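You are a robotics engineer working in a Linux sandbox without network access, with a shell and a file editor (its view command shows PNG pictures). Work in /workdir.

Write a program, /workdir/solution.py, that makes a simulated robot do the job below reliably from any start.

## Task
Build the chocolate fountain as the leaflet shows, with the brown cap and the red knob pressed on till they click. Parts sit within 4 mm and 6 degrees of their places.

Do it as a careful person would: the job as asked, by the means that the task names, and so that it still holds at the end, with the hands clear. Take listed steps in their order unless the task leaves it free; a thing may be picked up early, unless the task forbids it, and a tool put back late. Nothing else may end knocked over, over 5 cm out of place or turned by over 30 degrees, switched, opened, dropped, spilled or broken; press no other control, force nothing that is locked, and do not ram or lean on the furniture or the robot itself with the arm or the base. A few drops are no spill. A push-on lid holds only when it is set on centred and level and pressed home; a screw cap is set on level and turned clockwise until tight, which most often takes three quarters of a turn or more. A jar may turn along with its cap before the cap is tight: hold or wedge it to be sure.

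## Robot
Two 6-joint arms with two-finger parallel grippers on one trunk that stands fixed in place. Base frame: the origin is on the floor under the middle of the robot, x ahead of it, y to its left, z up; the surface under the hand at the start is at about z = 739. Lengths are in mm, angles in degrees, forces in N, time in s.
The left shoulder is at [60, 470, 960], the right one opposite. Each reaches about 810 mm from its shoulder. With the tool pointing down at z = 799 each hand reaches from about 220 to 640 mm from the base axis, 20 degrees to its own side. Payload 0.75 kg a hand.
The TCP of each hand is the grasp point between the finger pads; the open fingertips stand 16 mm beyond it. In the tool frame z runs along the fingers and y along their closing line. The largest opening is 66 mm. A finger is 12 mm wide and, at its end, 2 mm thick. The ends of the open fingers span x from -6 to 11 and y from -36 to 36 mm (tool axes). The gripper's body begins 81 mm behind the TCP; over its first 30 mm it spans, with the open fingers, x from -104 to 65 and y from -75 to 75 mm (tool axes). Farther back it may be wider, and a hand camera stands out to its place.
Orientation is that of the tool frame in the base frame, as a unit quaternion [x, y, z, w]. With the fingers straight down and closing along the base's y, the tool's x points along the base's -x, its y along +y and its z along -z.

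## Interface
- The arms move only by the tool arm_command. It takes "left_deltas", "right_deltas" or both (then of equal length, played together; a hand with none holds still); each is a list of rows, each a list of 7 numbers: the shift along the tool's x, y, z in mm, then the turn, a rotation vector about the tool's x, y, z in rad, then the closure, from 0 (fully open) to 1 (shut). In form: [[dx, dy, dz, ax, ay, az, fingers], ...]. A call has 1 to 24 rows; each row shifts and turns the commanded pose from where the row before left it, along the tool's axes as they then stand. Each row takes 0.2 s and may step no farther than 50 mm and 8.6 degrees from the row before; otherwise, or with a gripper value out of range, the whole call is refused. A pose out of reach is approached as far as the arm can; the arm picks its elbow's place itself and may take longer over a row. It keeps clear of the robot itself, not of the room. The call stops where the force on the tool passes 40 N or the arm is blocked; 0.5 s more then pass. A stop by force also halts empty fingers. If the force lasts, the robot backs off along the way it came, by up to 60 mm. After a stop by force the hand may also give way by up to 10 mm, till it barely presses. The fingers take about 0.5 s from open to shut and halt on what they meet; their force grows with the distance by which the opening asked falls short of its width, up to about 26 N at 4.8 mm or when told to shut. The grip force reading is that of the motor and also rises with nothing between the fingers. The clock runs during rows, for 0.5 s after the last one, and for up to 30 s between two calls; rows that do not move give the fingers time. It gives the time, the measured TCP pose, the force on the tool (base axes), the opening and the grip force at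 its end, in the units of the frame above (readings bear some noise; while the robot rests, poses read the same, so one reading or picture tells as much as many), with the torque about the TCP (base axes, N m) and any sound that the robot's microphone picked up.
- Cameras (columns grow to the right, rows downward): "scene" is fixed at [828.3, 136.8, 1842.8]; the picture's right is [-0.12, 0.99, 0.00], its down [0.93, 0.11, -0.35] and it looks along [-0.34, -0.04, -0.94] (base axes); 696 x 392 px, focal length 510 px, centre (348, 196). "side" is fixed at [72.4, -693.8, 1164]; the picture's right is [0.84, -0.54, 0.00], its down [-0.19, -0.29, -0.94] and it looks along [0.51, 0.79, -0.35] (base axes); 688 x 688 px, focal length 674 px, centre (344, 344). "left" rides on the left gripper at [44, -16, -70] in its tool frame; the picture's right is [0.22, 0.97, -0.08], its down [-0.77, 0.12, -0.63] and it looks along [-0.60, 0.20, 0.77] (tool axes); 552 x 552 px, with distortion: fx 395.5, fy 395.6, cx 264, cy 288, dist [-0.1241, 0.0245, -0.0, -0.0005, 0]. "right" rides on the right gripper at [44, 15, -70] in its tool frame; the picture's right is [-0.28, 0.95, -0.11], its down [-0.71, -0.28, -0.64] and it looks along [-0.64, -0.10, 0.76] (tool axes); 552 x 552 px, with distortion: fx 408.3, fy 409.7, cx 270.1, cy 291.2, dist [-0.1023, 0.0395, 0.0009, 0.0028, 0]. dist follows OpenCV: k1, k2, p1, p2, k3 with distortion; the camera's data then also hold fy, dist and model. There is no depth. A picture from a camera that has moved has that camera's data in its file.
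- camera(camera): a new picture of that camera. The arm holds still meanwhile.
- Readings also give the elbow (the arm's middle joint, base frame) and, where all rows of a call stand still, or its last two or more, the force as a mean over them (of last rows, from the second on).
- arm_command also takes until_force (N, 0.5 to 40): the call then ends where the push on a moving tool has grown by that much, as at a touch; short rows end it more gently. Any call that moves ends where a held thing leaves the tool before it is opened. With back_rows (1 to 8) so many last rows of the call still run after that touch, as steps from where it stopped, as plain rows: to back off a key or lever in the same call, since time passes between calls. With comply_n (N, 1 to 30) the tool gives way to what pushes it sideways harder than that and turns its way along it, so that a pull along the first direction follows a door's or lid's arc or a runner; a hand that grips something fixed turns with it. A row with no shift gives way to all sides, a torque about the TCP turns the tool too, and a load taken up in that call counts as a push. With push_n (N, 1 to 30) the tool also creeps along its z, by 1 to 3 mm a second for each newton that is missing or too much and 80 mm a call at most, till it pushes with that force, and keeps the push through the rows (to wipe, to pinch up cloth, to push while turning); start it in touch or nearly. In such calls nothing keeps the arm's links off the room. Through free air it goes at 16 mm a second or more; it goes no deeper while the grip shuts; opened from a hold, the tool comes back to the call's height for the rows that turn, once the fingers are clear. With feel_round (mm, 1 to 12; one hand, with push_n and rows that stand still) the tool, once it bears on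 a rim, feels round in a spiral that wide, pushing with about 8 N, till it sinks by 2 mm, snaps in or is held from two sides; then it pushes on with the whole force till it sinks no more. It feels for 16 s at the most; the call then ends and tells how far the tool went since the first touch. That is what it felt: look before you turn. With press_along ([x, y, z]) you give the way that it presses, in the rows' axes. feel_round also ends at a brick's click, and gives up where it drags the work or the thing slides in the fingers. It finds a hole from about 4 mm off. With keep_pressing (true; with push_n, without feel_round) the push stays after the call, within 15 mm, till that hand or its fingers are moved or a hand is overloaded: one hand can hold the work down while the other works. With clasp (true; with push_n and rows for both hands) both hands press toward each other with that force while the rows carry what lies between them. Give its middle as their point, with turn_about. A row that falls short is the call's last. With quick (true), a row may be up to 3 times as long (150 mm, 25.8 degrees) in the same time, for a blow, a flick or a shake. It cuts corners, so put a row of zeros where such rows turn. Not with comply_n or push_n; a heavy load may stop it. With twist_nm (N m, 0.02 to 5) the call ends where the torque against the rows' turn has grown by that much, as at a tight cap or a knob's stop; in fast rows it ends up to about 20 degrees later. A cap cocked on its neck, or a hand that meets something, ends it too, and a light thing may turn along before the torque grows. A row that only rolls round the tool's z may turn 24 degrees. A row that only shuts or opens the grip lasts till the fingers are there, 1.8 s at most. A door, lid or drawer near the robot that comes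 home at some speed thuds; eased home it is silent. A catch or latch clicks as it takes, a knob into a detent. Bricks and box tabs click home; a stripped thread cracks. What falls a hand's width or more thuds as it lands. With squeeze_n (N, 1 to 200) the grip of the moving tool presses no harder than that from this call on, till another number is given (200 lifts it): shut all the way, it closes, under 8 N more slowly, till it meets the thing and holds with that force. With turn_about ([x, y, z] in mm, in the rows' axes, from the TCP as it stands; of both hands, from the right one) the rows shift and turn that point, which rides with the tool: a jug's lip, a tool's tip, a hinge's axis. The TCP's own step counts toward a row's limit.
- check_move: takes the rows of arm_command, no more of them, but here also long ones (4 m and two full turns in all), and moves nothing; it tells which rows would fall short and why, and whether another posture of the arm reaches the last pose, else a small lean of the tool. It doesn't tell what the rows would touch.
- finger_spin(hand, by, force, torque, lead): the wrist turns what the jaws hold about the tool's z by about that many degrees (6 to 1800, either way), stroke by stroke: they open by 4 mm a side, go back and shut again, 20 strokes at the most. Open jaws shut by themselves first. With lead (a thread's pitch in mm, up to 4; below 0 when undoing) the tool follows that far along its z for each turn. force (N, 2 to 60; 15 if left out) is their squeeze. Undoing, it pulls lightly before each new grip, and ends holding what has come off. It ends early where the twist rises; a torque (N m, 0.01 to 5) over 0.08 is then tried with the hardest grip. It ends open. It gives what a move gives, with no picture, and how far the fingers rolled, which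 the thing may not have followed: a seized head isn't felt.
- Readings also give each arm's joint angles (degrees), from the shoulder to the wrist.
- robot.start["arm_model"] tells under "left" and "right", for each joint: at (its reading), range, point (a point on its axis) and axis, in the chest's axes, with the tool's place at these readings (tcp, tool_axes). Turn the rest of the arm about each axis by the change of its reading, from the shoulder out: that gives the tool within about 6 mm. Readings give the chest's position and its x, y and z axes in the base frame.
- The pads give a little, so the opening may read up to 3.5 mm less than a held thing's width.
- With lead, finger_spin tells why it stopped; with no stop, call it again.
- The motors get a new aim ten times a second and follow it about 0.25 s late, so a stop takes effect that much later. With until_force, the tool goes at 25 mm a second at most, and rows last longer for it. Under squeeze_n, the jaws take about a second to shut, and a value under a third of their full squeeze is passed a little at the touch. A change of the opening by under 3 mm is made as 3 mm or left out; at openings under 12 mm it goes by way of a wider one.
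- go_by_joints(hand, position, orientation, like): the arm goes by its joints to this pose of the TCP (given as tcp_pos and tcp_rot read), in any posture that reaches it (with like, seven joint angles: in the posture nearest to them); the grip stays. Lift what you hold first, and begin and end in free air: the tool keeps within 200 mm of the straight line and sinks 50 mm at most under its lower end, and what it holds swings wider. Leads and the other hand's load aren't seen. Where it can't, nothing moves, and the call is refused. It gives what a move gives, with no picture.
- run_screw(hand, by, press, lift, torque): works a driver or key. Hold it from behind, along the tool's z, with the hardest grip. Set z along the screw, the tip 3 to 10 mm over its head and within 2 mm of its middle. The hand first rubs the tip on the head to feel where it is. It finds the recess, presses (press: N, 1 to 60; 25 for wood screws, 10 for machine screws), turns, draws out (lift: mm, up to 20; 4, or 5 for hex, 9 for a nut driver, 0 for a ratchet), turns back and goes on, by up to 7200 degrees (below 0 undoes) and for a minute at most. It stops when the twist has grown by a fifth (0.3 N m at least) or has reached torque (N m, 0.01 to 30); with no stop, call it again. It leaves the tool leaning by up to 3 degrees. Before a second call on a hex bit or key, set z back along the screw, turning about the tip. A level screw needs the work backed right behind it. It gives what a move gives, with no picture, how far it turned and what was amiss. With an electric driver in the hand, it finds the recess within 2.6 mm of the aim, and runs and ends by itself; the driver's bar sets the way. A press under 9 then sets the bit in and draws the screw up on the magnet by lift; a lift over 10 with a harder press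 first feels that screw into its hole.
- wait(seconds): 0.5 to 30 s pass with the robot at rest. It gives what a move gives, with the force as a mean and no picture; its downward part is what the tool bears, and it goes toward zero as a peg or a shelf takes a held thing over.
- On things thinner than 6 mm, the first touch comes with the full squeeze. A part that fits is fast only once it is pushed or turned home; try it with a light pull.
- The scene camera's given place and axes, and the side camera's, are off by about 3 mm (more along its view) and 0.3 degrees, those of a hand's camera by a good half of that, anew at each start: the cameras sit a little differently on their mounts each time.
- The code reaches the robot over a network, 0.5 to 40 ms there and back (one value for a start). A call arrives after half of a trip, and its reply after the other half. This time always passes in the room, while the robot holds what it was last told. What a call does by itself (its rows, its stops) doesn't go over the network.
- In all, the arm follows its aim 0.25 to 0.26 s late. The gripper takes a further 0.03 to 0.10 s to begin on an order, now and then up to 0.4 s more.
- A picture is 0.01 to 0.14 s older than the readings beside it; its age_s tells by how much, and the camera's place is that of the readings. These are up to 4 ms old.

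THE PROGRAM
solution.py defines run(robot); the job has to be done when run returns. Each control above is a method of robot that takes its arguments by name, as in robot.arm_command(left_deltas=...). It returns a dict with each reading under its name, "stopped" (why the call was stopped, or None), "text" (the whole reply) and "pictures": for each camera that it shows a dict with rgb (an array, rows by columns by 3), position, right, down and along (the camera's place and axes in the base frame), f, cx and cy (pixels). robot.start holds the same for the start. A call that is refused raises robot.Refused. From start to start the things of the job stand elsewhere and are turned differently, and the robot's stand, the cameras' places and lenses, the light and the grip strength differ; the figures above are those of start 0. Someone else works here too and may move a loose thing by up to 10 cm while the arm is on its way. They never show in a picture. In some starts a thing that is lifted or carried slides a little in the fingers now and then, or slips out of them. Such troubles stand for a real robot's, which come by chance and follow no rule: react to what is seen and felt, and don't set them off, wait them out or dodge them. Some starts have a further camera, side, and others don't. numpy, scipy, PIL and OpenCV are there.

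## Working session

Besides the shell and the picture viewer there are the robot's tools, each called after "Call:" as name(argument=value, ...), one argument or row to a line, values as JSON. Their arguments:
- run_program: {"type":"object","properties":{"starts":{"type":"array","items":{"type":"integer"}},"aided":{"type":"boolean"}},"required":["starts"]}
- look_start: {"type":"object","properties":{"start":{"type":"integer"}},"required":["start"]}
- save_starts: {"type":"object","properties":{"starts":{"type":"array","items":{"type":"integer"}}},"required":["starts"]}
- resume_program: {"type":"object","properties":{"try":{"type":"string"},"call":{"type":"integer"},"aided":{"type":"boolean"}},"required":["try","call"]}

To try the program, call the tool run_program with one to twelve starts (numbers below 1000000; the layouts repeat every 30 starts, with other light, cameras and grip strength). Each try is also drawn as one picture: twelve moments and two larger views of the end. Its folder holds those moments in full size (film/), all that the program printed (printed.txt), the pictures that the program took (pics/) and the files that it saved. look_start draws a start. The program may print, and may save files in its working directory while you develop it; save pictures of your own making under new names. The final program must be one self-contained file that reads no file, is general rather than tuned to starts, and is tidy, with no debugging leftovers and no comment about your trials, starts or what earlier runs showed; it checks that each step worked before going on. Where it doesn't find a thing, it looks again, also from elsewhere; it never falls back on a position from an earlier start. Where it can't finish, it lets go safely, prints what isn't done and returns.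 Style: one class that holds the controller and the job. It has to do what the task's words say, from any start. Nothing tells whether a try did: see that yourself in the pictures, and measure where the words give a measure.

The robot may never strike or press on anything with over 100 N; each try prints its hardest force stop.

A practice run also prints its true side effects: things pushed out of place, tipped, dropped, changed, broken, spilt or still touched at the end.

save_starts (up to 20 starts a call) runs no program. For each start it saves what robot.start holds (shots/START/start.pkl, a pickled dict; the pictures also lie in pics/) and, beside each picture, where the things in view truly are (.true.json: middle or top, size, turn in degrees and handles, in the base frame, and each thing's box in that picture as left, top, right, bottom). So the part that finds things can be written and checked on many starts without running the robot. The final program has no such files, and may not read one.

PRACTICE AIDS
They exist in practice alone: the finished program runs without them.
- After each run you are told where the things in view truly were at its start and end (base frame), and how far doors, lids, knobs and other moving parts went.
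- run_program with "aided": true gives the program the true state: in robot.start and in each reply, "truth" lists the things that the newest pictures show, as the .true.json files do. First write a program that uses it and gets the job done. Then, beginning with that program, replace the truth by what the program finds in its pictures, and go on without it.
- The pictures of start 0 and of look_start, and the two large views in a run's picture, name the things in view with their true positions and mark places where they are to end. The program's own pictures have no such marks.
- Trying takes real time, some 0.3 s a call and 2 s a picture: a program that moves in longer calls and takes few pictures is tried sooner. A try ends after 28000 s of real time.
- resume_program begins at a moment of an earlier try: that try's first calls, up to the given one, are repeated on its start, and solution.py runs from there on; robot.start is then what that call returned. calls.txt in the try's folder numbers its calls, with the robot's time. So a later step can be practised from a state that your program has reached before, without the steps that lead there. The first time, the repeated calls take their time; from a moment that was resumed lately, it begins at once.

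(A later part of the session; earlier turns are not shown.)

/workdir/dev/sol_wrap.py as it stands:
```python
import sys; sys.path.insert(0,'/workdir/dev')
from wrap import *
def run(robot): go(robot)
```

```bash
cd /workdir && bash dev/mk.sh && cp dev/sol_wrap.py solution.py && rm -rf runs/037_*/ov runs/037_*/pics runs/037_*/ck runs/038_* runs/039_* ; df -h . | tail -1; cat src/a_head.py
```

```text
/dev/vda        252G   31G   51G  39% /
"""Builds the chocolate fountain with two arms.

The hand cameras find the parts by their outlines. One Kalman filter holds the
poses of all things together with the errors of the arms' readings, and every
picture refines it. Lengths are in mm, angles in degrees, poses are 4 x 4
matrices and twists are (shift, rotation vector in rad).
"""
from contextlib import contextmanager, suppress
from itertools import combinations, product
from types import SimpleNamespace as Record

import cv2
import numpy as np
from numpy.linalg import inv, norm
from scipy.spatial import ConvexHull
from scipy.spatial.transform import Rotation

X, Y, Z = 0, 1, 2
DEG = np.pi / 180


def shift(x=0.0, y=0.0, z=0.0):
    """Pose(s) of a translation."""
    step = np.stack(np.broadcast_arrays(x, y, z), -1)
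    pose = np.tile(np.eye(4), step.shape[:-1] + (1, 1))
    pose[..., :3, 3] = step
    return pose


def turn(axis, angle):
    """Pose(s) of a rotation about a coordinate axis."""
    angle = np.asarray(angle) * DEG
    i, j = (axis + 1) % 3, (axis + 2) % 3
    pose = np.tile(np.eye(4), angle.shape + (1, 1))
    pose[..., i, i] = pose[..., j, j] = np.cos(angle)
    pose[..., j, i] = np.sin(angle)
    pose[..., i, j] = -np.sin(angle)
    return pose


def from_twist(twist):
    pose = shift(*twist[:3])
    pose[:3, :3] = cv2.Rodrigues(np.array(twist[3:6], float))[0]
    return pose


def to_twist(pose):
    return np.r_[pose[:3, 3], Rotation.from_matrix(pose[:3, :3]).as_rotvec()]


def adjoint(pose):
    """Matrix that takes a twist from the pose's own axes to the outer ones."""
    matrix = np.zeros((6, 6))
    matrix[:3, :3] = matrix[3:, 3:] = pose[:3, :3]
    matrix[:3, 3:] = np.cross(pose[:3, 3], pose[:3, :3].T).T
    return matrix


def moved(pose, points):
    return points @ np.swapaxes(pose[..., :3, :3], -1, -2) + pose[..., None, :3, 3]


def unit(vectors):
    return vectors / (norm(vectors, axis=-1, keepdims=True) + 1e-12)


def wrapped(angle):
    return (angle + 180) % 360 - 180


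def upright(pose, x, y, z):
    """The pose set level at a place, with its turn about the vertical kept."""
    return shift(x, y, z) @ turn(Z, np.arctan2(pose[Y, X], pose[X, X]) / DEG)


def lathe(*profile, at=(0, 0), solid=True, pitch=0, vague=False):
    """A piece turned about z; its (r, z) profile runs outwards, up and inwards.

    One that isn't solid is a hole; one with a pitch is a screw's flight within that profile;
    a vague one stands for something of unknown shape.
    """
    profile, at = np.array(profile, float), np.r_[at, 0.0]
    (_, low), (radius, high) = profile.min(0), profile.max(0)
    return Record(profile=profile, at=at, solid=solid, pitch=pitch, vague=vague, field=None,
                  extent=at + [(-radius, -radius, low), (radius, radius, high)])


def bore(radius, low, high):
    """Profile of a hole with chamfered ends, from the top down."""
    return (radius + 1, high), (radius, high - 1), (radius, low + 1), (radius + 1, low)


def ring(inner, outer, height):
    return lathe((inner + 1, 0), (outer, 0), (outer, height), *bore(inner, 0, height))


def tier(rim, low, high):
    return lathe((rim, 0), (low, 6.1), (high, 12.25), (23.5, 18.4), (23.5, 28), *bore(18.7, 15.3, 28), (23.5, 15.3))


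def convex(*corners):
    """A convex piece with its face planes and sharp edges."""
    hull = ConvexHull(np.array(corners, float))
    edges = [hull.points[np.delete(hull.simplices[i], k)]
             for (i, k), j in np.ndenumerate(hull.neighbors)
             if i < j and hull.equations[i, :3] @ hull.equations[j, :3] < 0.999]
    return Record(profile=None, planes=np.unique(hull.equations.round(6), axis=0),
                  edges=np.array(edges), faces=hull.points[hull.simplices], solid=True, vague=False,
                  extent=np.array([hull.min_bound, hull.max_bound]))


def box(xs, ys, zs):
    return convex(*product(xs, ys, zs))


# The arms.
HANDS = ("left", "right")
OTHER = {"left": "right", "right": "left"}
SIDE = {"left": 1, "right": -1}
SHOULDER = {hand: np.array([60.0, 470.0 * SIDE[hand], 960.0]) for hand in HANDS}
UPPER_ARM, FOREARM, WRIST_TO_TCP, ELBOW_OFFSET = 305.85, 300.0, 199.75, 11.23
JOINT_LOW = np.array([-170, -95, 28, -150, 8, -165])
JOINT_HIGH = np.array([170, 69.5, 160, 150, 121, 165])
JOINT_END = np.array([175, 70, 178, 175, 126, 175])
FULL_GAP = 66.0
SAG = 7.0  # the tool comes to rest about this far under its command
PLAY = np.array([0.19, 0.52, 0.22, 0, 0, 0])  # friction holds a joint till its command is this far ahead
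STIFFNESS = np.array([5000, 4700, 2700, 1500, 3000, 1500])  # N mm for each degree
LEEWAY = np.r_[0.3, 0.3, 0.7, np.array([0.6, 0.6, 1.2]) * DEG]  # errors of a fine move that weigh alike
STANDOFF = 55.0  # from here an open hand goes straight in, and to here it backs off
MARGIN = 4.0  # the least room that a working hand keeps round its body
TOUCH, FULL_PUSH = 8.0, 34.0  # upward forces on the tool
RELAY_COST = 5.0  # what setting a part down and taking it anew weighs against strained postures

# The gripper in the tool frame; a finger's y counts outwards from its pad.
FINGER_SILHOUETTE = np.array([(-21.1, 4.87, -40), (-1.29, -0.34, 15.48), (8.62, -0.09, 15.72),
                              (8.11, 2.3, 15.84), (20.17, 24.05, -40)])
FINGER = [
    convex(*product((-2, 9.3), (0, 3), (16,)), (-26, 6, -52), (25, 4, -52), (-26, 28, -52), (24, 30, -52)),
    box((-32, 24), (7, 34), (-72, -43)),
]
PALM = [
    box((-24, 19), (-76, 76), (-100, -72)),
    box((-35, 35), (-36, 36), (-200, -100)),
    convex(*product((-110, -60), (-25, 25), (-140, -92)), *product((-35,), (-25, 25), (-160, -120))),
]
CAMERA_BODY = box((-9, 9), (-9, 9), (-22, -2))
FOREARM_BODY = box((-34, 34), (-34, 34), (-240, 30))
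ROBOT_SHELF = box((-200, 175), (-700, 700), (780, 905))

# How far the readings may be off: joints, arm base, camera mount, and a rest
# that changes with the posture.
JOINT_ERROR = np.array([0.8, 0.8, 0.8, 2.5, 2.5, 2.5]) * DEG
FOOT_ERROR = np.r_[4, 4, 4, np.array([0.4, 0.4, 0.1]) * DEG]
MOUNT_ERROR = np.r_[2, 2, 4, np.full(3, 0.2 * DEG)]
WOBBLE_ERROR = np.r_[np.full(3, 0.35), np.full(3, 0.1 * DEG)]
ARM_ERROR = np.r_[JOINT_ERROR, FOOT_ERROR, MOUNT_ERROR, WOBBLE_ERROR]
JOINTS, FOOT, MOUNT, WOBBLE = (
    {hand: slice(24 * i + k, 24 * i + k + 6) for i, hand in enumerate(HANDS)} for k in (0, 6, 12, 18))
TABLE, SCALE, FIRST_THING = 48, 49, 50

# The things at their nominal size, each standing on z = 0.
HUB, PIN, RECESS = (-45.86, 0.0), (81.35, -38.5), (81.33, 32.75)
SHAPES = {
    "base": [
        lathe((65.3, 22.35), (65.3, 57.2), (61.5, 61.3), (14.35, 61.3), (14.35, 85.8),
              (12.04, 88.5), (7.07, 88.5), (4.5, 78), (0, 78), at=HUB),
        lathe((3.6, 22.35), (3.6, 30.9), (2.5, 32.2), (0, 32.2), at=PIN),
        lathe((21.55, 22.35), (21.54, 22.35), (21.54, 9.4), (0, 9.4), at=RECESS, solid=False),
        box((-118, 118), (-72.2, 72.2), (2, 22.35)),
    ],
    "basin": [lathe((15.13, 0), (56.3, 0), (75, 11.5), (82.6, 32.4), (79.7, 32.4), (72.7, 13.5),
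                    (55.3, 3.1), (15.13, 3.1), (15.13, 0))],
    "seal": [ring(15, 24.06, 9.55)],
    "tube": [lathe((15, 0), (25.8, 0), (25.8, 5), (17.9, 5), (17.9, 128.4), (16.5, 131.2), (14.9, 131.2), (15, 0))],
    "long spacer": [ring(18.7, 23.5, 32.8)],
    "short spacer": [ring(18.7, 23.5, 24.05)],
    "large tier": [tier(63.5, 56.9, 50.6)],
    "medium tier": [tier(50.9, 45.5, 40.4)],
    "small tier": [tier(39.4, 35.15, 31.1)],
    "crown": [lathe((19.8, 0), (23.65, 0), (23.65, 9), (27.95, 25), (24.9, 25), *bore(18.8, 0, 11.3))],
    "auger": [lathe((0, 0), (3.87, 0), (3.87, 166.8), (2.7, 168.6), (0, 168.6)),
              lathe((0, 14), (13.1, 14), (13.1, 120), (0, 120), pitch=18.05)],
    "auger tip": [lathe((3.87, 110), (3.87, 166.8), (2.7, 168.6), (0, 168.6))],
    "guide": [lathe((4.5, 0), (12.8, 0), (12.8, 5.65), (17.5, 5.65), (17.5, 8.4), (9.1, 8.4),
                    (9.1, 28.9), (4.5, 28.9), (4.5, 0))],
    "cap": [lathe((4, 0), (10.45, 0), (10.45, 15.9), (6.75, 20.25), (0, 20.25))],
    "cup": [lathe((0, 0), (20, 0), (20, 67.4), (17, 67.4), (17, 3), (0, 3))],
    "knob": [lathe((4, 0), (15.3, 0), (15.3, 14.5), (13.6, 16.45), (0, 16.45))],
    "block": [box((-33.7, 33.7), (-33.7, 33.7), (0, 57.1)),
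              lathe((14.31, 57.1), (14.3, 57.1), (14.3, 6), (0, 6), solid=False)],
}


def looks(*circles, bright=(0.35, 9), red=(0, 1.35), yaws=(), centre=(0, 0), slides=(0,)):
    """What gives a thing away: its level circles (r, z), with slides squares, and its colour against the table's."""
    return Record(circles=circles, colour=np.array([bright, red]), yaws=yaws, centre=centre, slides=slides)


GRID_CORNER, GRID_SHAPE = np.array([150.0, -700.0]), (390, 740)  # the table in cells of 2 mm
LOOKS = {
    "base": looks((65.3, 57.2), (61.5, 61.3), (13, 87), (82.6, 94.2), yaws=range(0, 360, 5), centre=HUB),
    "basin": looks((82.6, 32.4), (79.7, 32.4), (15.13, 3.1)),
    "large tier": looks((63.3, 0), (23.55, 28), (19.6, 28)),
    "tube": looks((25.9, 4.8), (17.9, 131), (15, 131)),
    "cup": looks((20, 0), (20, 67.4), (17, 67.4)),
    "seal": looks((24.06, 9.7), (15.1, 9.7), (24.06, 0), red=(1.7, 9)),
    "knob": looks((15.3, 0), (15.3, 14.5), (13.6, 16.45), red=(1.7, 9)),
    "block": looks((33.7, 57.1), (33.7, 0), red=(1.05, 2), yaws=range(0, 90, 6), slides=range(-28, 29, 4)),
    "medium tier": looks((50.8, 0), (23.55, 28), (19.6, 28)),
    "small tier": looks((39.3, 0), (23.55, 28), (19.6, 28)),
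    "long spacer": looks((23.5, 32.8), (19, 32.8), (23.5, 0), bright=(0, 0.62)),
    "short spacer": looks((23.5, 24.05), (19, 24.05), (23.5, 0), bright=(0, 0.62)),
    "guide": looks((17.5, 8.4), (9.1, 28.9), (4.5, 28.9), bright=(0.95, 9)),
    "cap": looks((10.45, 0), (10.45, 15.9), (6.75, 20.25), bright=(0, 0.65), red=(1.2, 2.4)),
    "crown": looks((27.9, 25), (24.9, 25), (19.2, 9.9), (23.8, 0)),
}

# Where each hand looks over the table from: x, y on its own side, and the tool's outward tilt.
SURVEY = [(220, 330, 0), (220, 140, 0), (350, 130, 0), (470, 170, 12), (360, 320, 0),
          (500, 350, 12), (500, 530, 12), (370, 520, 0), (230, 510, 0)]
SURVEY_HEIGHT, PARKED = 1010.0, (260, 440, 0)
CLUTTER_HEIGHT = 110.0  # things that are not of this job are taken to be so tall
OFF_THE_MAP = shift(z=-2000)


def step(kind, width, grip, seat, host="tube", mouth=131.2, *, pad=8.0, floor=0.0, wall=None, lead=0.0, hover=22.0,
         depth=7.0, drop=0.0, at=HUB, press=0.0, lean=4.5):
    """One step of the leaflet.

    The part is taken where it is `width` wide, at its height `grip` but not below `floor`, by the
    pads' point at tool z `pad`; with `wall` (radius, lean) it is pinched there. Its foot is carried
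    to `hover` over the `host`, its height `lead` meets that one's height `mouth`, and its foot ends at the
    base's point `at` and height `seat`. It is threaded once it is `depth` past the mouth, and may slide the
    last `drop` by itself, or is pushed with a force of up to `press`. When it is home it leans by less
    than `lean`; without that, it has clicked.
    """
    return Record(**locals())


STEPS = [
    step("basin", 3, 24, 61.8, "base", 88.5, wall=(77.5, 19.5), drop=3),
    step("seal", 9, 6, 65.3, "base", 88.5, wall=(19.5, 0), pad=14, floor=2, depth=3, drop=28),
    step("tube", 35.8, 95, 75, "base", 88.5, pad=4, lean=1.0),
    step("long spacer", 47, 25, 80, pad=10, drop=50),
    step("large tier", 47, 25, 97.5, pad=12, floor=17.5, lead=15.3, drop=35),
    step("short spacer", 47, 15, 125.4, drop=20),
    step("medium tier", 47, 25, 134.3, pad=12, floor=17.5, lead=15.3, drop=10),
    step("short spacer", 47, 15, 162.4, drop=10),
    step("small tier", 47, 25, 171.6, pad=12, floor=17.5, lead=15.3, drop=3),
    step("crown", 55.9, 23, 199.5, pad=6, depth=4),
    step("auger", 7.7, 158, 76, lead=14, drop=20),
    step("guide", 18.2, 22, 200.6, "auger", 168.6, pad=11, drop=28),
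    step("cap", 20.9, 12, 234.2, "auger", 168.6, pad=11, depth=3, press=FULL_PUSH, lean=None),
    step("cup", 40, 55, 9.4, "base", 22.35, at=RECESS, drop=6),
    step("knob", 30.6, 10, 23, "base", 32.2, at=PIN, pad=11, depth=3, press=FULL_PUSH, lean=None),
]
SPINDLE = step("base", 28.7, 77, 0, floor=68)  # how the base is held to slide it
TRAIL = 0.18  # degrees that the base turns for each mm that its spindle is drawn sideways
DRIFT = step("short spacer", 47, 13, 74.85, "seal", 9.55, floor=1, hover=12, depth=-1, press=23)  # presses the seal


class Thing(Record):
    """A thing in the room, told from others by identity."""

    __eq__, __ne__, __hash__ = object.__eq__, object.__ne__, object.__hash__


class Failed(Exception):
    """The job can't be finished."""


class Stuck(Exception):
    """A step has gone wrong, and may be begun anew."""


class NoWay(Stuck):
    """An arm doesn't get to its goal."""
```

```bash
cd /workdir && cat src/c_find.py
```

```text
    # ------------------------------------------------------------ finding things

    def prepare(self, views):
        """Lays each view's edges out on level planes, and notes which cells of the table it shows."""
        cells = np.stack(np.meshgrid(*(np.arange(5, 2 * n, 10) for n in GRID_SHAPE), [20], indexing="ij"), -1)
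        cells = cells[:, :, 0] + np.r_[GRID_CORNER, self.table]
        for view in views:
            self.place_view(view)
            view.screens = self.screens(view)
            along = np.c_[-np.sin(view.edge_angles), np.cos(view.edge_angles)]
            rays, beside = self.rays(view, view.edge_pixels), self.rays(view, view.edge_pixels + along)
            fingers = [screen for screen in view.screens if screen.thing is None]
            kept = (unit(rays)[:, Z] < -0.3) & self.unhidden(rays @ view.pose[:3, :3] * 130, fingers)
            view.slopes = rays[kept, :2] / -rays[kept, 2:]
            view.steps = beside[kept, :2] / -beside[kept, 2:] - view.slopes
            view.weights = norm(view.steps, axis=1) * np.minimum(1, view.edge_strength[kept] / (5 * view.grain))
            seen = moved(inv(view.pose), cells.reshape(-1, 3))
            shown = self.in_frame(view, self.pixels(view, seen))
            shown[shown] = self.unhidden(seen[shown], view.screens)
            view.cover = shown.reshape(cells.shape[:2]).astype(np.float32)

    def propose(self, kind, views, count, blur=1.0):
        """Places on the table that the edges' votes for the thing's circles favour."""
        votes = np.zeros(np.prod(GRID_SHAPE))
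        for view, (radius, height) in product(views, np.array(LOOKS[kind].circles) * self.scale):
            drop = view.pose[Z, 3] - self.table - height
            edges, along = view.pose[:2, 3] + view.slopes * drop, unit(view.steps)
            for sign, slide in product((-1, 1), LOOKS[kind].slides):
                centres = edges + along[:, ::-1] * (sign, -sign) * radius + along * slide
                cells = np.rint((centres - GRID_CORNER) / 2).astype(int)
                inside = ((cells >= 0) & (cells < GRID_SHAPE)).all(1)
                np.add.at(votes, np.ravel_multi_index(cells[inside].T, GRID_SHAPE),
                          view.weights[inside] * drop / radius)
        cover = cv2.resize(sum(view.cover for view in views), GRID_SHAPE[::-1])
        votes = votes.reshape(GRID_SHAPE)
        votes = (cv2.GaussianBlur(votes, (0, 0), blur) - cv2.GaussianBlur(votes, (0, 0), 4 * blur))
        votes *= (cover > 0.3) / (cover + 1.5)
        peaks = np.argwhere((votes == cv2.dilate(votes, np.ones((7, 7)))) & (votes > 0))
        places = peaks[np.argsort(-votes[tuple(peaks.T)])] * 2.0 + GRID_CORNER
        for thing in self.things:
            if thing.carrier is None:
                columns = shift(*places.T[..., None], self.table + np.arange(3, 30, 4))[..., :3, 3]
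                places = places[self.distance(thing, moved(inv(self.pose(thing)), columns)).min(1) > 6]
        return places[:count]

    @staticmethod
    def square(reach):
        return np.array(list(product(np.linspace(-reach, reach, 9), np.linspace(-reach, reach, 9), [0])))

    def sliding_fit(self, view, outline, relative, slides, tolerance):
        """How well an outline fits the view's edges after each of the shifts along its thing's axes."""
        pixels, normals, flow = self.draw(view, outline, relative)
        return self.edge_fit(view, pixels + np.moveaxis(flow[..., :3] @ slides.T, -1, 0), normals, tolerance).mean(1)

    def fit_on_table(self, thing, views, reach=4.0, tolerance=1.2):
        """Slides a thing to where its outline fits all views best, and scores it."""
        slides, pose = self.square(reach), self.pose(thing)
        total, weight = np.full(len(slides), 0.1), 0.5
        for view in views:
            relative = inv(view.pose) @ pose
            outline = self.outline(view, thing, relative, view.screens)
            if outline:
                total += outline.share * self.sliding_fit(view, outline, relative, slides @ pose[:3, :3], tolerance)
                weight += outline.share
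        thing.local = shift(*slides[total.argmax()]) @ thing.local
        thing.score = total.max() / weight
        return thing.score

    def colour(self, thing, views):
        """Brightness and redness of a thing against the table round it."""
        profile = thing.pieces[0].profile
        spots = np.array([(26, thing.height)]) if profile is None else (profile[1:] + profile[:-1]) / 2
        circle = turn(Z, np.arange(0, 360, 15))
        ratios = []
        for view in views:
            relative = inv(view.pose) @ self.pose(thing)
            own = moved(circle, np.insert(spots, 1, 0, 1)).reshape(-1, 3)
            own = own[~self.piece_hides(thing.pieces[0], own, inv(relative)[:3, 3] / self.scale)]
            middle = moved(self.pose(thing), thing.middle[None])[0]
            around = circle[:, :3, X] * (thing.bound + 12) + (*middle[:2], self.table)
            colours = []
            for seen in (moved(relative, own * self.scale), moved(inv(view.pose), around)):
                pixels = self.pixels(view, seen)
                column, row = np.rint(pixels[self.in_frame(view, pixels) & self.unhidden(seen, view.screens)]).T
                if len(row) > 10:
                    colours.append(np.median(view.rgb[row.astype(int), column.astype(int)], axis=0) + 4.0)
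            if len(colours) == 2:
                ratios.append(colours[0] / colours[1])
        if not ratios:
            return np.full(2, np.nan)
        red, green, blue = np.median(ratios, axis=0)
        return np.array([(red + green + blue) / 3, 2 * red / (green + blue)])

    def candidates(self, kind, views, count):
        """Upright things of this kind that the views may show, with their scores."""
        looks, found = LOOKS[kind], []
        for place in self.propose(kind, views, count, 2.0 if looks.yaws else 1.0):
            things = [self.new_thing(kind, shift(*place) @ turn(Z, yaw) @ shift(*-np.array(looks.centre)))
                      for yaw in looks.yaws or [0]]
            found.append(max(things, key=lambda thing: self.fit_on_table(thing, views, 6.0, 2.5)))
            self.fit_on_table(found[-1], views, 2.0, 2.5 if looks.yaws else 1.2)
        return found

    def find_leaflet(self, views):
        """The leaflet with its stand, as a wedge behind the plane that its print lies in; or None."""
        sift, features, points = cv2.SIFT_create(800), [], [np.empty((0, 3))]
        for view in views:
            keys, codes = sift.detectAndCompute(cv2.cvtColor(view.rgb, cv2.COLOR_RGB2GRAY), None)
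            if len(keys) > 10:
                features.append((view.pose[:3, 3], unit(self.rays(view, np.array([key.pt for key in keys]))), codes))
        for (eye, rays, codes), (other_eye, other_rays, other_codes) in combinations(features, 2):
            baseline = other_eye - eye
            if 60 < norm(baseline) < 330:
                pairs = [(best.queryIdx, best.trainIdx) for best, second in
                         cv2.BFMatcher().knnMatch(codes, other_codes, k=2) if best.distance < 0.8 * second.distance]
                first, second = np.array(pairs, int).reshape(-1, 2).T
                across = np.cross(rays[first], other_rays[second])
                depth = (np.cross(baseline, other_rays[second]) * across).sum(1) / (across ** 2).sum(1)
                met = (np.abs(unit(across) @ baseline) < 2) & (depth > 100) & (depth < 800)
                points.append((eye - (0, 0, self.table) + depth[:, None] * rays[first])[met])
        points = np.vstack(points)
        points = points[points[:, Z] > 15]
        if len(points) < 150:
            return None
        triples = points[np.random.default_rng(0).integers(len(points), size=(3, 400))]
        normals = unit(np.cross(triples[1] - triples[0], triples[2] - triples[0]))
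        on_plane = (np.abs(points @ normals.T - (triples[0] * normals).sum(1)) < 3) & (np.abs(normals[:, X]) > 0.5)
        points = points[on_plane[:, on_plane.sum(0).argmax()]]
        if len(points) < 100:
            return None
        normal = np.linalg.svd(points - points.mean(0), full_matrices=False)[2][2]
        frame = turn(Z, np.arctan(normal[Y] / normal[X]) / DEG)
        slope = np.tan(np.arcsin(abs(normal[Z])))
        x, y, z = moved(inv(frame), points).T
        dense = np.sort(y[(np.abs(y - y[:, None]) < 15).sum(1) > 8])
        sheet = max(np.split(dense, np.flatnonzero(np.diff(dense) > 90) + 1), key=len)
        if len(sheet) < 60:
            return None
        right, left = np.percentile(sheet, (0.3, 99.7)) + (-22, 28)
        sides, height = (right - left, 0), max(0.68 * (left - right), np.percentile(z, 99) + 30)
        wedge = convex(*product((0, 300), sides, (0,)), *product((slope * height, 220), sides, (height,)))
        return self.new_thing("leaflet", frame @ shift(np.median(x - slope * z), left), [wedge])

    def find(self, kind, views):
        """The best candidate of this kind on a place that no other thing takes, or None."""
        found = []
        others = [(thing, inv(self.pose(thing))) for thing in self.things]
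        for thing in self.candidates(kind, views, 16):
            if thing.score < 0.45:
                continue
            inside = (turn(Z, np.arange(0, 360, 15))[:, None, :3, X] * np.linspace(0, thing.radius - 4, 20)[:, None])
            inside = moved(self.pose(thing), np.vstack([inside.reshape(-1, 3) + (0, 0, z) for z in (3, 8, 20)]))
            if all(self.distance(other, moved(inverse, inside)).min() > 0.5 for other, inverse in others):
                colour, (low, high) = self.colour(thing, views), LOOKS[kind].colour.T
                thing.score -= np.nan_to_num(np.abs(colour - np.clip(colour, low, high)).sum(), nan=0.2)
                found.append(thing)
        return max((thing for thing in found if thing.score > 0.45), key=lambda thing: thing.score, default=None)

    def thing(self, kind):
        return next(thing for thing in self.things if thing.kind == kind)

    def picture(self, camera):
        return self.make_view(camera, self.robot.camera(camera=camera)["pictures"][camera], self.reading)

    def study_all(self, views):
        for view in views:
            self.study(view, [thing for thing in self.things if thing.kind in LOOKS])
        self.prepare(views)

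    def find_base(self, overviews, views):
        """Takes as the base the first candidate that the hands' views bear out."""
        state, cov = self.state, self.cov
        for source in overviews + views:
            self.state, self.cov, self.things = state, cov, []
            self.prepare([source])
            base = max(self.candidates("base", [source], 4), key=lambda thing: thing.score, default=None)
            if base is None or base.score < 0.4:
                continue
            self.state = state.copy()
            for spread in ((15, 0, 0, 3), (8, 0, 0, 2)):
                self.cov, self.things, matches = cov.copy(), [], []
                self.adopt(base, spread)
                self.prepare(views)
                outlines = [self.outline(view, base, inv(view.pose) @ self.pose(base), view.screens) for view in views]
                for i in np.argsort([-outline.share if outline else 0 for outline in outlines]):
                    matches += filter(None, self.study(views[i], [base]))
            if len(matches) > 2 and np.mean([match.score for match in matches]) > 0.55:
                return
        raise Stuck("the base is not to be seen")

    def map_table(self, overviews, views):
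        """Finds every thing of the job, and calibrates the arms on them. Gives the kinds not found."""
        for view in views[::3]:
            self.calibrate_mount(view)
        self.find_base(overviews, views)
        self.prepare(views)
        missing = []
        for kind in list(LOOKS)[1:]:
            for _ in range(max(1, sum(entry.kind == kind for entry in STEPS))):
                thing = self.find(kind, views)
                if thing:
                    self.adopt(thing, (4, 0, 0, 4 * (kind == "block")))
                else:
                    missing.append(kind)
            if kind == "knob":
                self.study_all(views)
                leaflet = self.find_leaflet(views)
                if leaflet:
                    self.adopt(leaflet, (0, 0, 0, 0))
                else:
                    missing.append("leaflet")
        self.study_all(views)
        return missing

    def add_clutter(self, place, radius):
        post = lathe((0, 0), (radius, 0), (radius, CLUTTER_HEIGHT), (0, CLUTTER_HEIGHT), vague=True)
        self.adopt(self.new_thing("clutter", shift(*place[:2]), [post]), (0, 0, 0, 0))

    def find_clutter(self, views):
        """Maps other people's things near the job's, as posts over the patches where no view shows a bare table."""
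        cells = np.stack(np.meshgrid(np.arange(200, 950, 5), np.arange(-850, 850, 5), [self.table + 12]), -1)
        shape, cells = cells.shape[:2], cells.reshape(-1, 3)
        shown, bare = np.zeros(len(cells)), np.zeros(len(cells), bool)
        for view in views:
            plain = np.ones(view.rgb.shape[:2], np.uint8)
            plain[tuple(view.edge_pixels[view.edge_strength > 4 * view.grain].astype(int).T[::-1])] = 0
            seen = moved(inv(view.pose), cells)
            pixels = self.pixels(view, seen)
            kept = self.in_frame(view, pixels)
            kept[kept] = self.unhidden(seen[kept], view.screens)
            room = cv2.distanceTransform(plain, cv2.DIST_L2, 3)[tuple(np.rint(pixels[kept]).astype(int).T[::-1])]
            shown += kept
            bare[kept] |= room * seen[kept, Z] / view.focal[0] > 9
        taken = ((shown > 1) & ~bare).astype(np.uint8).reshape(shape)
        patches = cv2.distanceTransform(taken, cv2.DIST_L2, 5).ravel() * 5
        apart = np.full(len(cells), np.inf)
        for thing in self.things:
            local = moved(inv(self.pose(thing)), cells)
            patches[self.distance(thing, local) < np.minimum(patches, 35)] = 0
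            if thing.kind in LOOKS:
                apart = np.minimum(apart, norm(local, axis=1) - thing.radius)
        patches[(apart < 20) | (apart > 210)] = 0
        while patches.max() > 23:
            middle, radius = cells[patches.argmax()], min(40, patches.max() - 3)
            patches[norm(cells - middle, axis=1) < 1.2 * radius] = 0
            self.add_clutter(middle, radius)

    def in_block(self):
        """Guesses (carrier, pose, spread) at how the auger stands in its block."""
        block = self.thing("block")
        return [(block, pose, (1, 0.3, 1, 15)) for pose in self.pose(block) @ shift(z=6) @ turn(Z, range(0, 360, 45))]

    def on_site(self, part, pose):
        """Guesses at where a part has come to rest that was let go at this pose over its seat."""
        base, seat, spin = self.thing("base"), self.seat(part.step), 20 * (part.kind == "auger")
        home, way = upright(pose, *seat), pose[Z, 3] - seat[Z]
        return [(base, home, (1.2, 1.5, 1.5, spin)), (base, pose, (1.5, 2, 5, spin)),
                (base, shift(z=way / 2) @ home, (1.2, 1 + way / 3, 4, spin)),
                (base, shift(*self.entry(part.step) - seat) @ home, (2, 3, 5, spin))]

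    def whereabouts(self, thing, views):
        """Guesses at where a lost thing is."""
        last, guesses = thing.last_seen, []
        with self.supposing([(thing, OFF_THE_MAP)]):
            self.prepare(views)
            if thing.kind == "base":
                turned = upright(last, 0, 0, self.table) @ turn(Z, range(-30, 31, 10)) @ inv(shift(*HUB))
                poses = [pose for place in self.propose("base", views, 3, 2.0) for pose in shift(*place) @ turned]
                return [(None, last, (15, 0, 0, 5))] + [(None, pose, (6, 0, 0, 5)) for pose in poses]
            if thing.kind == "auger":
                guesses = self.in_block()
            elif found := self.find(thing.kind, views):
                guesses = [(None, self.pose(found), (4, 0, 0, 4 * (thing.kind == "block")))]
        if thing in self.parts and norm(last[:2, 3] - self.seat(thing.step)[:2]) < 30:
            guesses += self.on_site(thing, last)
        return guesses

    def likeliest(self, thing, guesses, views):
        """Settles on the guess that the views bear out best, and gives its score."""
        before = self.snapshot()

        def try_out(guess):
            self.restore(before)
            self.attach(thing, *guess)
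            matches = [match for view in views for match in self.study(view, [thing]) if match]
            return sum(match.score * match.share for match in matches) / (0.05 + sum(match.share for match in matches))

        return try_out(max(guesses, key=try_out))

    def is_gone(self, thing, view):
        """Whether the view shows the thing's place on the table without it."""
        relative = inv(view.pose) @ self.pose(thing)
        outline = self.outline(view, thing, relative, view.screens)
        if outline is None or outline.share < (0.12 if thing.kind == "base" else 0.4) or outline.mm_per_px > 1.2:
            return False
        return self.sliding_fit(view, outline, relative, self.square(3), 1.5).max() < 0.3

    def survey(self):
        """Looks over the whole table, if need be a second time from other places."""
        for hand in HANDS:
            self.mounts[hand] = inv(self.read_pose(hand)) @ self.picture(hand).given
        for hand in sorted(HANDS, key=lambda hand: -SIDE[hand] * self.tool(hand)[Y, 3]):
            self.park(hand)
        overviews = [self.picture(camera) for camera in ("scene", "side") if camera in self.robot.start["pictures"]]
        views, state, cov = [], self.state, self.cov
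        for ahead, aside in ((0, 0), (45, 60)):
            for hand in HANDS:
                for x, y, tilt in SURVEY:
                    self.travel(hand, self.overhead(hand, x + ahead, y + aside, tilt + ahead / 5))
                    views.append(self.picture(hand))
            self.state, self.cov, self.things = state.copy(), cov.copy(), []
            try:
                missing = self.map_table(overviews, views)
            except Stuck:
                self.state, self.cov, self.things, missing = state, cov, [], ["base"]
            if not missing:
                break
        else:
            raise Failed("not found: " + ", ".join(missing))
        self.adopt(self.new_thing("auger", OFF_THE_MAP), (0, 0, 0, 0))
        self.likeliest(self.thing("auger"), self.in_block(), views)
        self.prepare(views)
        self.find_clutter(views)
        free = list(self.things)
        for entry in STEPS:
            self.parts.append(free.pop([thing.kind for thing in free].index(entry.kind)))
            self.parts[-1].step = entry
        self.thing("base").step = SPINDLE
        feet = [self.pose(part)[:2, 3] + 0.65 * part.radius * turn(Z, range(0, 360, 30))[:, :2, X] for part in self.parts]
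        self.table_sides = ConvexHull(np.vstack(feet)).equations
```

Call:
run_program(
  starts=[144,149,146,137],
  aided=true,
)

```text
start 144: the program ran to its end; ended at 1188 s after 969 calls; force stops 0; side effects: none; picture: runs/042_start144/film.png
truly, at the start (base frame, mm): fountain base middle [464.0, 127.0, 792.0], turned -1.0 degrees; fountain basin middle [388.0, 304.0, 764.0], turned -89.0 degrees; shaft seal middle [331.0, 472.0, 753.0], turned -32.0 degrees; tower tube middle [695.0, 462.0, 813.0], turned 176.0 degrees; long spacer middle [435.0, 454.0, 764.0], turned -46.0 degrees; large tier middle [375.0, -208.0, 762.0], turned 131.0 degrees; short spacer middle [680.0, 351.0, 760.0], turned 93.0 degrees; medium tier middle [481.0, -353.0, 762.0], turned 90.0 degrees; short spacer middle [537.0, 483.0, 760.0], turned 12.0 degrees; small tier middle [614.0, -323.0, 762.0], turned 91.0 degrees; tower crown middle [416.0, -90.0, 760.0], turned -4.0 degrees; white auger middle [528.0, 334.0, 837.0], turned -35.0 degrees; auger guide middle [294.0, 205.0, 762.0], turned 52.0 degrees; skewer cup middle [543.0, -69.0, 781.0], turned 160.0 degrees; auger cap middle [308.0, -11.0, 758.0], turned 96.0 degrees; switch knob middle [286.0, 95.0, 756.0], turned 90.0 degrees
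truly, at the end (base frame, mm): fountain base middle [415.0, 86.0, 792.0], turned -3.0 degrees; fountain basin middle [370.0, 88.0, 825.0], turned -138.0 degrees; shaft seal middle [369.0, 89.0, 818.0], turned -23.0 degrees; tower tube middle [369.0, 89.0, 887.0], turned 127.0 degrees; large tier middle [370.0, 89.0, 858.0], turned 37.0 degrees; short spacer middle [370.0, 89.0, 921.0], turned 78.0 degrees; medium tier middle [370.0, 89.0, 895.0], turned 7.0 degrees; small tier middle [370.0, 89.0, 932.0], turned 64.0 degrees; tower crown middle [370.0, 89.0, 958.0], turned -66.0 degrees; auger guide middle [370.0, 89.0, 961.0], turned 98.0 degrees; skewer cup middle [496.0, 114.0, 791.0], turned 122.0 degrees; auger cap middle [370.0, 89.0, 990.0], turned 45.0 degrees; switch knob middle [494.0, 44.0, 779.0], turned 74.0 degrees; auger holder middle [528.0, 334.0, 776.0], turned -109.0 degrees; egg basket middle [495.0, 615.0, 799.0], turned -34.0 degrees; basket rack middle [326.0, 745.0, 772.0], turned -87.0 degrees
CHECK off 1.2 0 cup tilt 0.7 1 medium tier unseen clicks 2

start 149: the program ran to its end; ended at 1310 s after 1049 calls; force stops 0; side effects: none; picture: runs/042_start149/film.png
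truly, at the start (base frame, mm): fountain base middle [447.0, 129.0, 776.0], turned 5.0 degrees; fountain basin middle [340.0, 348.0, 747.0], turned -68.0 degrees; shaft seal middle [253.0, 474.0, 735.0], turned 9.0 degrees; tower tube middle [444.0, 484.0, 798.0], turned 71.0 degrees; long spacer middle [586.0, 469.0, 747.0], turned -13.0 degrees; large tier middle [341.0, -101.0, 745.0], turned -98.0 degrees; short spacer middle [565.0, -169.0, 743.0], turned -153.0 degrees; medium tier middle [521.0, -89.0, 745.0], turned -99.0 degrees; short spacer middle [246.0, 645.0, 743.0], turned 82.0 degrees; small tier middle [416.0, -255.0, 745.0], turned 119.0 degrees; tower crown middle [516.0, 254.0, 743.0], turned 101.0 degrees; white auger middle [497.0, 342.0, 823.0], turned 55.0 degrees; auger guide middle [287.0, 157.0, 745.0], turned -31.0 degrees; skewer cup middle [663.0, -187.0, 765.0], turned -7.0 degrees; auger cap middle [300.0, 50.0, 741.0], turned 67.0 degrees; switch knob middle [292.0, 98.0, 739.0], turned 126.0 degrees
truly, at the end (base frame, mm): fountain base middle [425.0, 159.0, 776.0], turned -1.0 degrees; fountain basin middle [378.0, 161.0, 811.0], turned -52.0 degrees; shaft seal middle [378.0, 161.0, 803.0], turned -75.0 degrees; tower tube middle [378.0, 160.0, 875.0], turned 29.0 degrees; large tier middle [379.0, 161.0, 845.0], turned -65.0 degrees; medium tier middle [379.0, 161.0, 883.0], turned -120.0 degrees; small tier middle [379.0, 160.0, 921.0], turned 30.0 degrees; tower crown middle [379.0, 160.0, 948.0], turned -5.0 degrees; auger guide middle [378.0, 161.0, 952.0], turned -73.0 degrees; skewer cup middle [510.0, 190.0, 775.0], turned 138.0 degrees; auger cap middle [379.0, 161.0, 982.0], turned -55.0 degrees; switch knob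 middle [508.0, 118.0, 763.0], turned -100.0 degrees; auger holder middle [496.0, 342.0, 760.0], turned -89.0 degrees; egg basket middle [406.0, 763.0, 778.0], turned -89.0 degrees
The knob: it is not where it was.
CHECK off 37.8 0 short spacer tilt 1.3 0 basin unseen clicks 2

start 146: the program ran to its end; ended at 1202 s after 992 calls; force stops 0; side effects: none; picture: runs/042_start146/film.png
truly, at the start (base frame, mm): fountain base middle [526.0, -97.0, 785.0], turned 118.0 degrees; fountain basin middle [469.0, 137.0, 758.0], turned -169.0 degrees; shaft seal middle [563.0, 359.0, 746.0], turned -72.0 degrees; tower tube middle [734.0, 241.0, 806.0], turned 121.0 degrees; long spacer middle [752.0, 358.0, 758.0], turned -174.0 degrees; large tier middle [590.0, -302.0, 755.0], turned -94.0 degrees; short spacer middle [397.0, 17.0, 754.0], turned -43.0 degrees; medium tier middle [418.0, -318.0, 755.0], turned -107.0 degrees; short spacer middle [630.0, 272.0, 754.0], turned 92.0 degrees; small tier middle [506.0, -462.0, 755.0], turned -106.0 degrees; tower crown middle [363.0, -491.0, 754.0], turned 127.0 degrees; white auger middle [665.0, 116.0, 830.0], turned 6.0 degrees; auger guide middle [426.0, 329.0, 756.0], turned 68.0 degrees; skewer cup middle [705.0, -492.0, 775.0], turned 120.0 degrees; auger cap middle [391.0, -135.0, 752.0], turned 6.0 degrees; switch knob middle [346.0, -193.0, 750.0], turned 49.0 degrees
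truly, at the end (base frame, mm): fountain base middle [526.0, -97.0, 785.0], turned 118.0 degrees; fountain basin middle [548.0, -137.0, 818.0], turned -176.0 degrees; large tier middle [547.0, -136.0, 851.0], turned -108.0 degrees; medium tier middle [548.0, -136.0, 887.0], turned -40.0 degrees; small tier middle [547.0, -137.0, 924.0], turned -45.0 degrees; tower crown middle [548.0, -136.0, 950.0], turned -110.0 degrees; auger guide middle [547.0, -136.0, 953.0], turned 25.0 degrees; skewer cup middle [461.0, -41.0, 784.0], turned 140.0 degrees; auger cap middle [547.0, -136.0, 982.0], turned 82.0 degrees; switch knob middle [523.0, -9.0, 773.0], turned 38.0 degrees; basket rack middle [515.0, 632.0, 765.0], turned -80.0 degrees
The crown: the crown is not where it was.
CHECK off 1.3 0 long spacer tilt 0.4 3 small tier unseen clicks 2

start 137: the program ran to its end; ended at 1287 s after 1062 calls; force stops 0; side effects: none; picture: runs/042_start137/film.png
truly, at the start (base frame, mm): fountain base middle [485.0, 55.0, 787.0], turned -88.0 degrees; fountain basin middle [411.0, 270.0, 759.0], turned -113.0 degrees; shaft seal middle [373.0, 386.0, 748.0], turned -175.0 degrees; tower tube middle [574.0, 411.0, 808.0], turned 127.0 degrees; long spacer middle [729.0, 380.0, 759.0], turned -134.0 degrees; large tier middle [342.0, -169.0, 757.0], turned 24.0 degrees; short spacer middle [296.0, -297.0, 755.0], turned -158.0 degrees; medium tier middle [433.0, -365.0, 757.0], turned 94.0 degrees; short spacer middle [451.0, 430.0, 755.0], turned 21.0 degrees; small tier middle [500.0, -224.0, 757.0], turned -84.0 degrees; tower crown middle [600.0, 34.0, 756.0], turned 8.0 degrees; white auger middle [568.0, 254.0, 832.0], turned 145.0 degrees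; auger guide middle [285.0, -27.0, 758.0], turned 19.0 degrees; skewer cup middle [524.0, -305.0, 777.0], turned 149.0 degrees; auger cap middle [379.0, 134.0, 753.0], turned 131.0 degrees; switch knob middle [595.0, 339.0, 751.0], turned -96.0 degrees
truly, at the end (base frame, mm): fountain base middle [437.0, 14.0, 787.0], turned -88.0 degrees; fountain basin middle [435.0, 59.0, 820.0], turned -117.0 degrees; shaft seal middle [436.0, 59.0, 813.0], turned 140.0 degrees; tower tube middle [435.0, 59.0, 882.0], turned 87.0 degrees; large tier middle [436.0, 59.0, 853.0], turned 157.0 degrees; medium tier middle [436.0, 59.0, 889.0], turned 19.0 degrees; short spacer middle [436.0, 59.0, 915.0], turned 9.0 degrees; small tier middle [436.0, 59.0, 926.0], turned 43.0 degrees; tower crown middle [436.0, 59.0, 952.0], turned 38.0 degrees; auger guide middle [436.0, 59.0, 955.0], turned 25.0 degrees; skewer cup middle [473.0, -65.0, 786.0], turned -176.0 degrees; auger cap middle [436.0, 59.0, 984.0], turned 27.0 degrees; switch knob middle [402.0, -68.0, 775.0], turned -8.0 degrees; basket rack middle [416.0, 709.0, 766.0], turned -79.0 degrees; auger holder middle [567.0, 254.0, 772.0], turned -103.0 degrees; egg basket middle [581.0, 590.0, 794.0], turned -135.0 degrees
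The seal: it can't be set in as it is held.
CHECK off 1.3 0 knob tilt 0.5 0 basin unseen clicks 2
```

View /workdir/runs/042_start144/film.png

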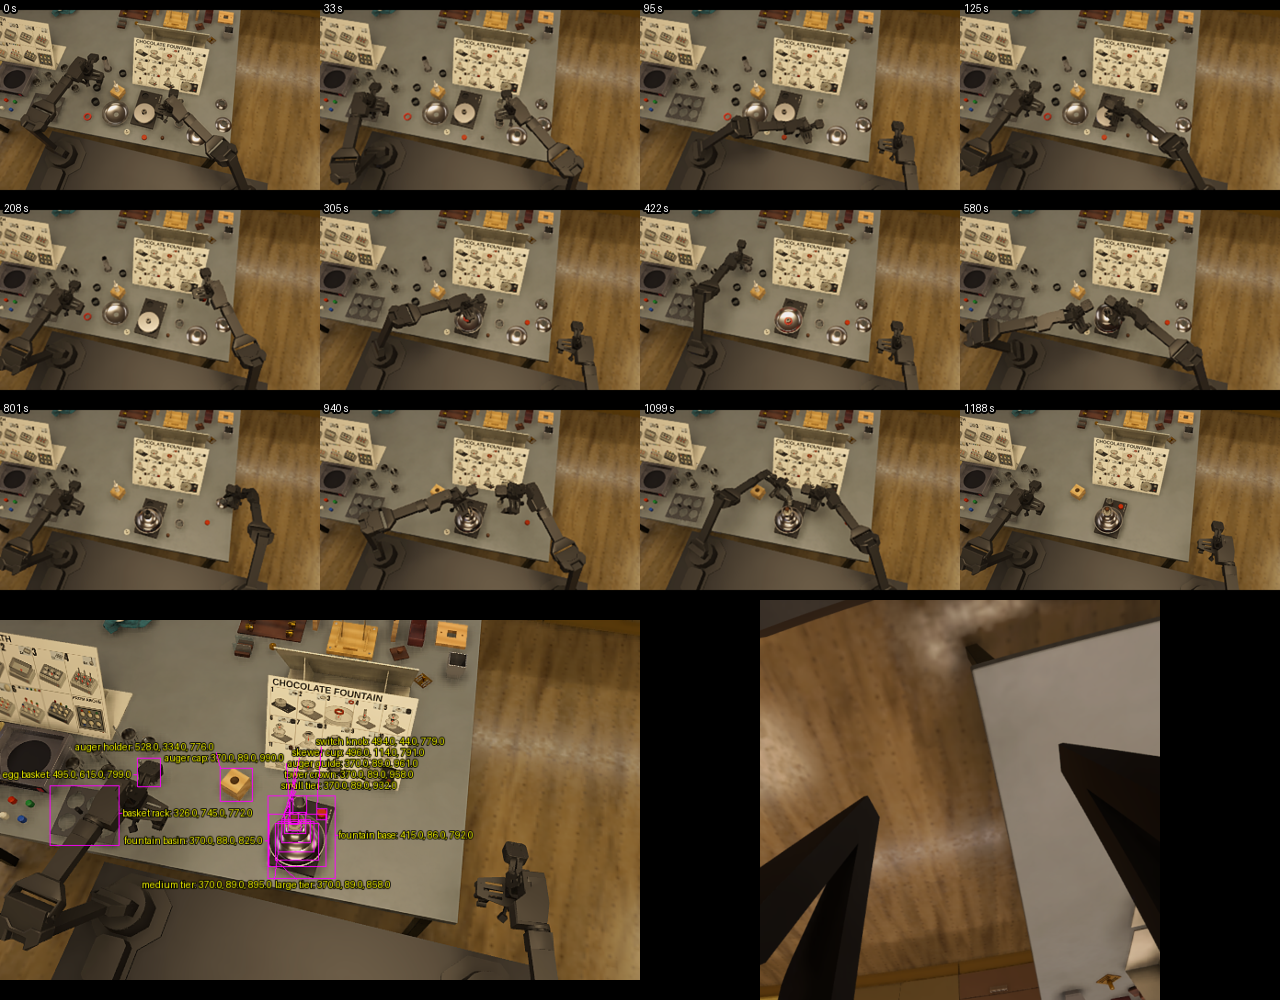

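```bash
cd /workdir && cat dev/wrap.py | cut -c1-200; grep -n "TRUE short\|TRUE.*spacer" runs/042_start149/log.txt | tail -8 | cut -c1-200
```

```text
import sys,pickle,os,time,traceback,re
sys.path.insert(0,'/workdir/dev')
import job
from job import *
from off import overlay,NAME
np.set_printoptions(suppress=True,precision=1,linewidth=220)
LOG=None
def log(*a):
    global LOG
    if LOG is None: LOG=open('log.txt','w')
    print(' '.join(map(str,a)).replace('\n',' ')[:420],file=LOG,flush=True)
class Proxy:
    def __init__(s,r,n=0): s.r=r; s.n=n; s.start=r.start; s.Refused=r.Refused; s.truth={}; s.note(r.start)
    def note(s,o):
        if o.get('truth'):
            s.truth=o['truth']; K=s.__dict__.setdefault('known',{})
            for t in s.truth:
                old=K.setdefault(t['name'],[]); c=np.array(t['centre'])
                if len(old)>=1+(t['name']=='short spacer') and min(norm(c-x) for x in old)>4 and NAME.get(t['name'],t['name'])!=s.__dict__.get('busy'): log('  MOVED',t['name'],min(old,key=lambda x:nor
                if not old or min(norm(c-x) for x in old)>1: old.append(c)
    def __getattr__(s,name):
        f=getattr(s.r,name)
        def g(**k):
            o=f(**k); s.n+=1; s.note(o)
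            if name=='camera': p=o['pictures'][k['camera']]; s.pic=(k['camera'],dict(p,rgb=cv2.imencode('.png',np.asarray(p['rgb'],np.uint8))[1]))
            if name=='arm_command':
                h='left' if 'left_deltas' in k else 'right'; rows=k[h+'_deltas']
                ex=[l for l in o['text'].split('\n') if l.strip() and not re.match(r'(t|left_.*|right_.*|chest .*|stops so far|.* joints allow.*):',l)]
                log('   #%d t%.0f %s %dr'%(s.n,o['t'],h[0],len(rows)),np.array(o[h+'_tcp_pos']),'F',np.array(o[h+'_force']),'gap',o[h+'_finger_gap'],o[h+'_grip_force'],{a:b for a,b in k.items() if 'de
            return o
        return g
class Logged(FountainJob):
    def study(s,view,things):
        M=super().study(view,things)
        if s.parts and not getattr(s,'mute',0):
            n=s.robot.n
            log('   #%d look %s:'%(n,view.camera[0]),'; '.join('%s %s'%(t.kind,'-' if m is None else '%s%.2f sh%.2f sp%.0f su%.0f %s %s'%('' if m.good else 'BAD ',m.score,m.share,m.spread,m.surprise,m
            os.makedirs('ov',exist_ok=True); cv2.imwrite('ov/%03d.jpg'%n,overlay(s,view,1.5,things,False),[1,90])
            s.dump('ov/%03d.pkl'%n,light=True)
        return M
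    def dump(s,f,light=False):
        d=dict(s.__dict__); d.pop('robot'); d['reading']={k:v for k,v in s.reading.items() if k!='pictures'}; d['truth']=s.robot.truth
        if light: d['pic']=s.robot.pic
        class P(pickle.Pickler):
            def persistent_id(_,o):
                if type(o) is list:
                    for k,v in SHAPES.items():
                        if o is v: return k
        P(open(f,'wb')).dump(d)
    def load(s,f):
        class U(pickle.Unpickler):
            def persistent_load(_,k): return SHAPES[k]
        s.__dict__.update(U(open(f,'rb')).load())
    def build(s,first,last=99):
        for part in s.parts[first:last]:
            if part.carrier in HANDS:
                try: s.put(part); continue
                except Stuck: pass
            s.persist(s.install,part)
        for h in HANDS: s.park(h)
    def tell(s,part):
        T=s.robot.truth or []
        B=[t for t in T if t['name']=='fountain base']
        if B: s.robot.base=B[0]
        if not T: return
        b=s.robot.base; F=shift(*b['centre'][:2],b['foot_top_z'][0])@turn(Z,b['yaw']); at=np.r_[part.step.at,0]*s.scale
        P=s.pose(part); h=part.height*s.scale/2; est=(P@shift(z=h))[:3,3]-moved(s.pose(s.thing('base')),at[None])[0]-(0,0,h)
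        C=[(np.array(t['centre'])-moved(F,at[None])[0]-(0,0,h),t) for t in T if NAME.get(t['name'],t['name'])==part.kind]
        if C:
            d,t=min(C,key=lambda c:norm(c[0]-est))
            log('  TRUE',part.kind,d/s.scale,'tilt',t['tilt'],'yaw',round((t['yaw']-b['yaw'])%36),'est',est/s.scale,'tilt %.1f'%np.degrees(np.arccos(min(1,P[2,2]))))
def traced(name,ck=False,tell=False):
    f=getattr(FountainJob,name,None)
    if f is None: return
    def show(a):
        if isinstance(a,Record) and hasattr(a,'camera'): return 'view'
        if isinstance(a,Record): return a.kind if hasattr(a,'kind') else ' '.join('%s=%s'%(k,show(v)) for k,v in vars(a).items() if np.ndim(v)==0)+(' tilt=%.0f'%np.degrees(np.arctan2(a.grip[0,2],-a.gr
        if isinstance(a,np.ndarray): return str(a[:3,3]) if a.shape==(4,4) else str(a) if a.size<8 else '..'
        if isinstance(a,(tuple,list)): return '('+', '.join(map(show,a[:5]))+')'
        return '%.2f'%a if isinstance(a,float) else str(a)
    def g(s,*a,**k):
        if name!='aim': log(('' if ck else '  ')+name.upper(),'@%d'%s.robot.n,*map(show,a),*['%s=%s'%(x,show(y)) for x,y in k.items()])
        if ck: os.makedirs('ck',exist_ok=True); s.dump('ck/%d.pkl'%s.robot.n)
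        if name=='likeliest': s.mute=1
        if name in ('close_on','put'): s.robot.busy=a[-1].kind
        if name in ('locate','take'): s.robot.busy=None
        try: r=f(s,*a,**k); s.mute=0
        except Stuck as e: log('  STUCK in',name,e); raise
        if name=='aim': log('    aim',r[0][:2],np.degrees(r[1]),'over entry %.1f seat %.1f'%(r[3]-s.entry(a[1])[2],r[3]-s.seat(a[1])[2]))
        elif r is not None and (name,r is True)!=('reach',True): log('  ->',name,show(r))
        if name=='likeliest':
            for i,v in enumerate(a[2][::-1]): cv2.imwrite('ov/%03d.jpg'%(s.robot.n-i),overlay(s,v,1.5,[a[0]],False),[1,90])
        if tell: s.tell(a[0])
        return r
    setattr(Logged,name,g)
for n in 'take put'.split(): traced(n,True,True)
for n in 'install locate make_room draw_base set_down drift press_seal'.split(): traced(n,True)
for n in 'travel reach sink thread approach aim plan close_on jiggle likeliest tamp straighten press lose inspect'.split(): traced(n)
traced('seated',tell=True)
def go(robot,body=None,ck=None):
    j=Logged(Proxy(robot,int(os.path.basename(ck)[:-4]) if ck else 0))
    if ck: j.load(ck); [t.__dict__.setdefault("lost",False) for t in j.things]; j.reading=robot.start if 'left_tcp_pos' in robot.start else j.reading
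    try: body(j) if body else j.run()
    except Exception as e: log(repr(e) if isinstance(e,Stuck) else traceback.format_exc()); print(traceback.format_exc().split("\n")[-2])
    if j.robot.truth and j.parts:
        T=[]
        for c in robot.start['pictures'] or ['scene']: T+=robot.camera(camera=c)['truth']
        b=[t for t in T if t['name']=='fountain base'][0]; F=shift(*b['centre'][:2],b['foot_top_z'][0])@turn(Z,b['yaw']); R=[]; un=[]
        for p in j.parts:
            c=moved(F,np.array([[*p.step.at,p.step.seat+p.height/2]])*j.scale)[0]
            C=[(round(norm(t['centre']-c),1),t['tilt'],p.kind) for t in T if NAME.get(t['name'],t['name'])==p.kind]
            R.append(min(C)) if C else un.append(p.kind)
        print('CHECK off %.1f %s %s'%max(R),'tilt %.1f %s %s'%max(R,key=lambda r:r[1]),'unseen',*un,'clicks',j.clicks)
    log('END calls',j.robot.n,'t',j.reading['t']); j.dump('end.pkl')
1146:  TRUE long spacer [ 1.3  0.2 80.4] tilt 0 yaw 22 est [ 0.9 -0.9 79.9] tilt 0.4
1147:  TRUE long spacer [ 1.3  0.2 80.4] tilt 0 yaw 22 est [ 0.9 -0.9 79.9] tilt 0.4
1296:  TRUE short spacer [ 181.5 -317.6   30.6] tilt 0 yaw 28 est [ 181.6 -320.1   30.9] tilt 0.4
1389:  TRUE short spacer [  2.2   1.1 125.6] tilt 0 yaw 29 est [  1.7   0.8 125.2] tilt 0.5
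1390:  TRUE short spacer [  2.2   1.1 125.6] tilt 0 yaw 29 est [  1.7   0.8 125.2] tilt 0.5
1534:  TRUE short spacer [-130.6  470.4   33.5] tilt 0 yaw 17 est [-130.9  471.1   34.2] tilt 0.3
1617:  TRUE short spacer [  1.3   1.1 162.5] tilt 1 yaw 31 est [  0.7   0.6 161.6] tilt 0.2
1618:  TRUE short spacer [  1.3   1.1 162.5] tilt 1 yaw 31 est [  0.7   0.6 161.6] tilt 0.2
```

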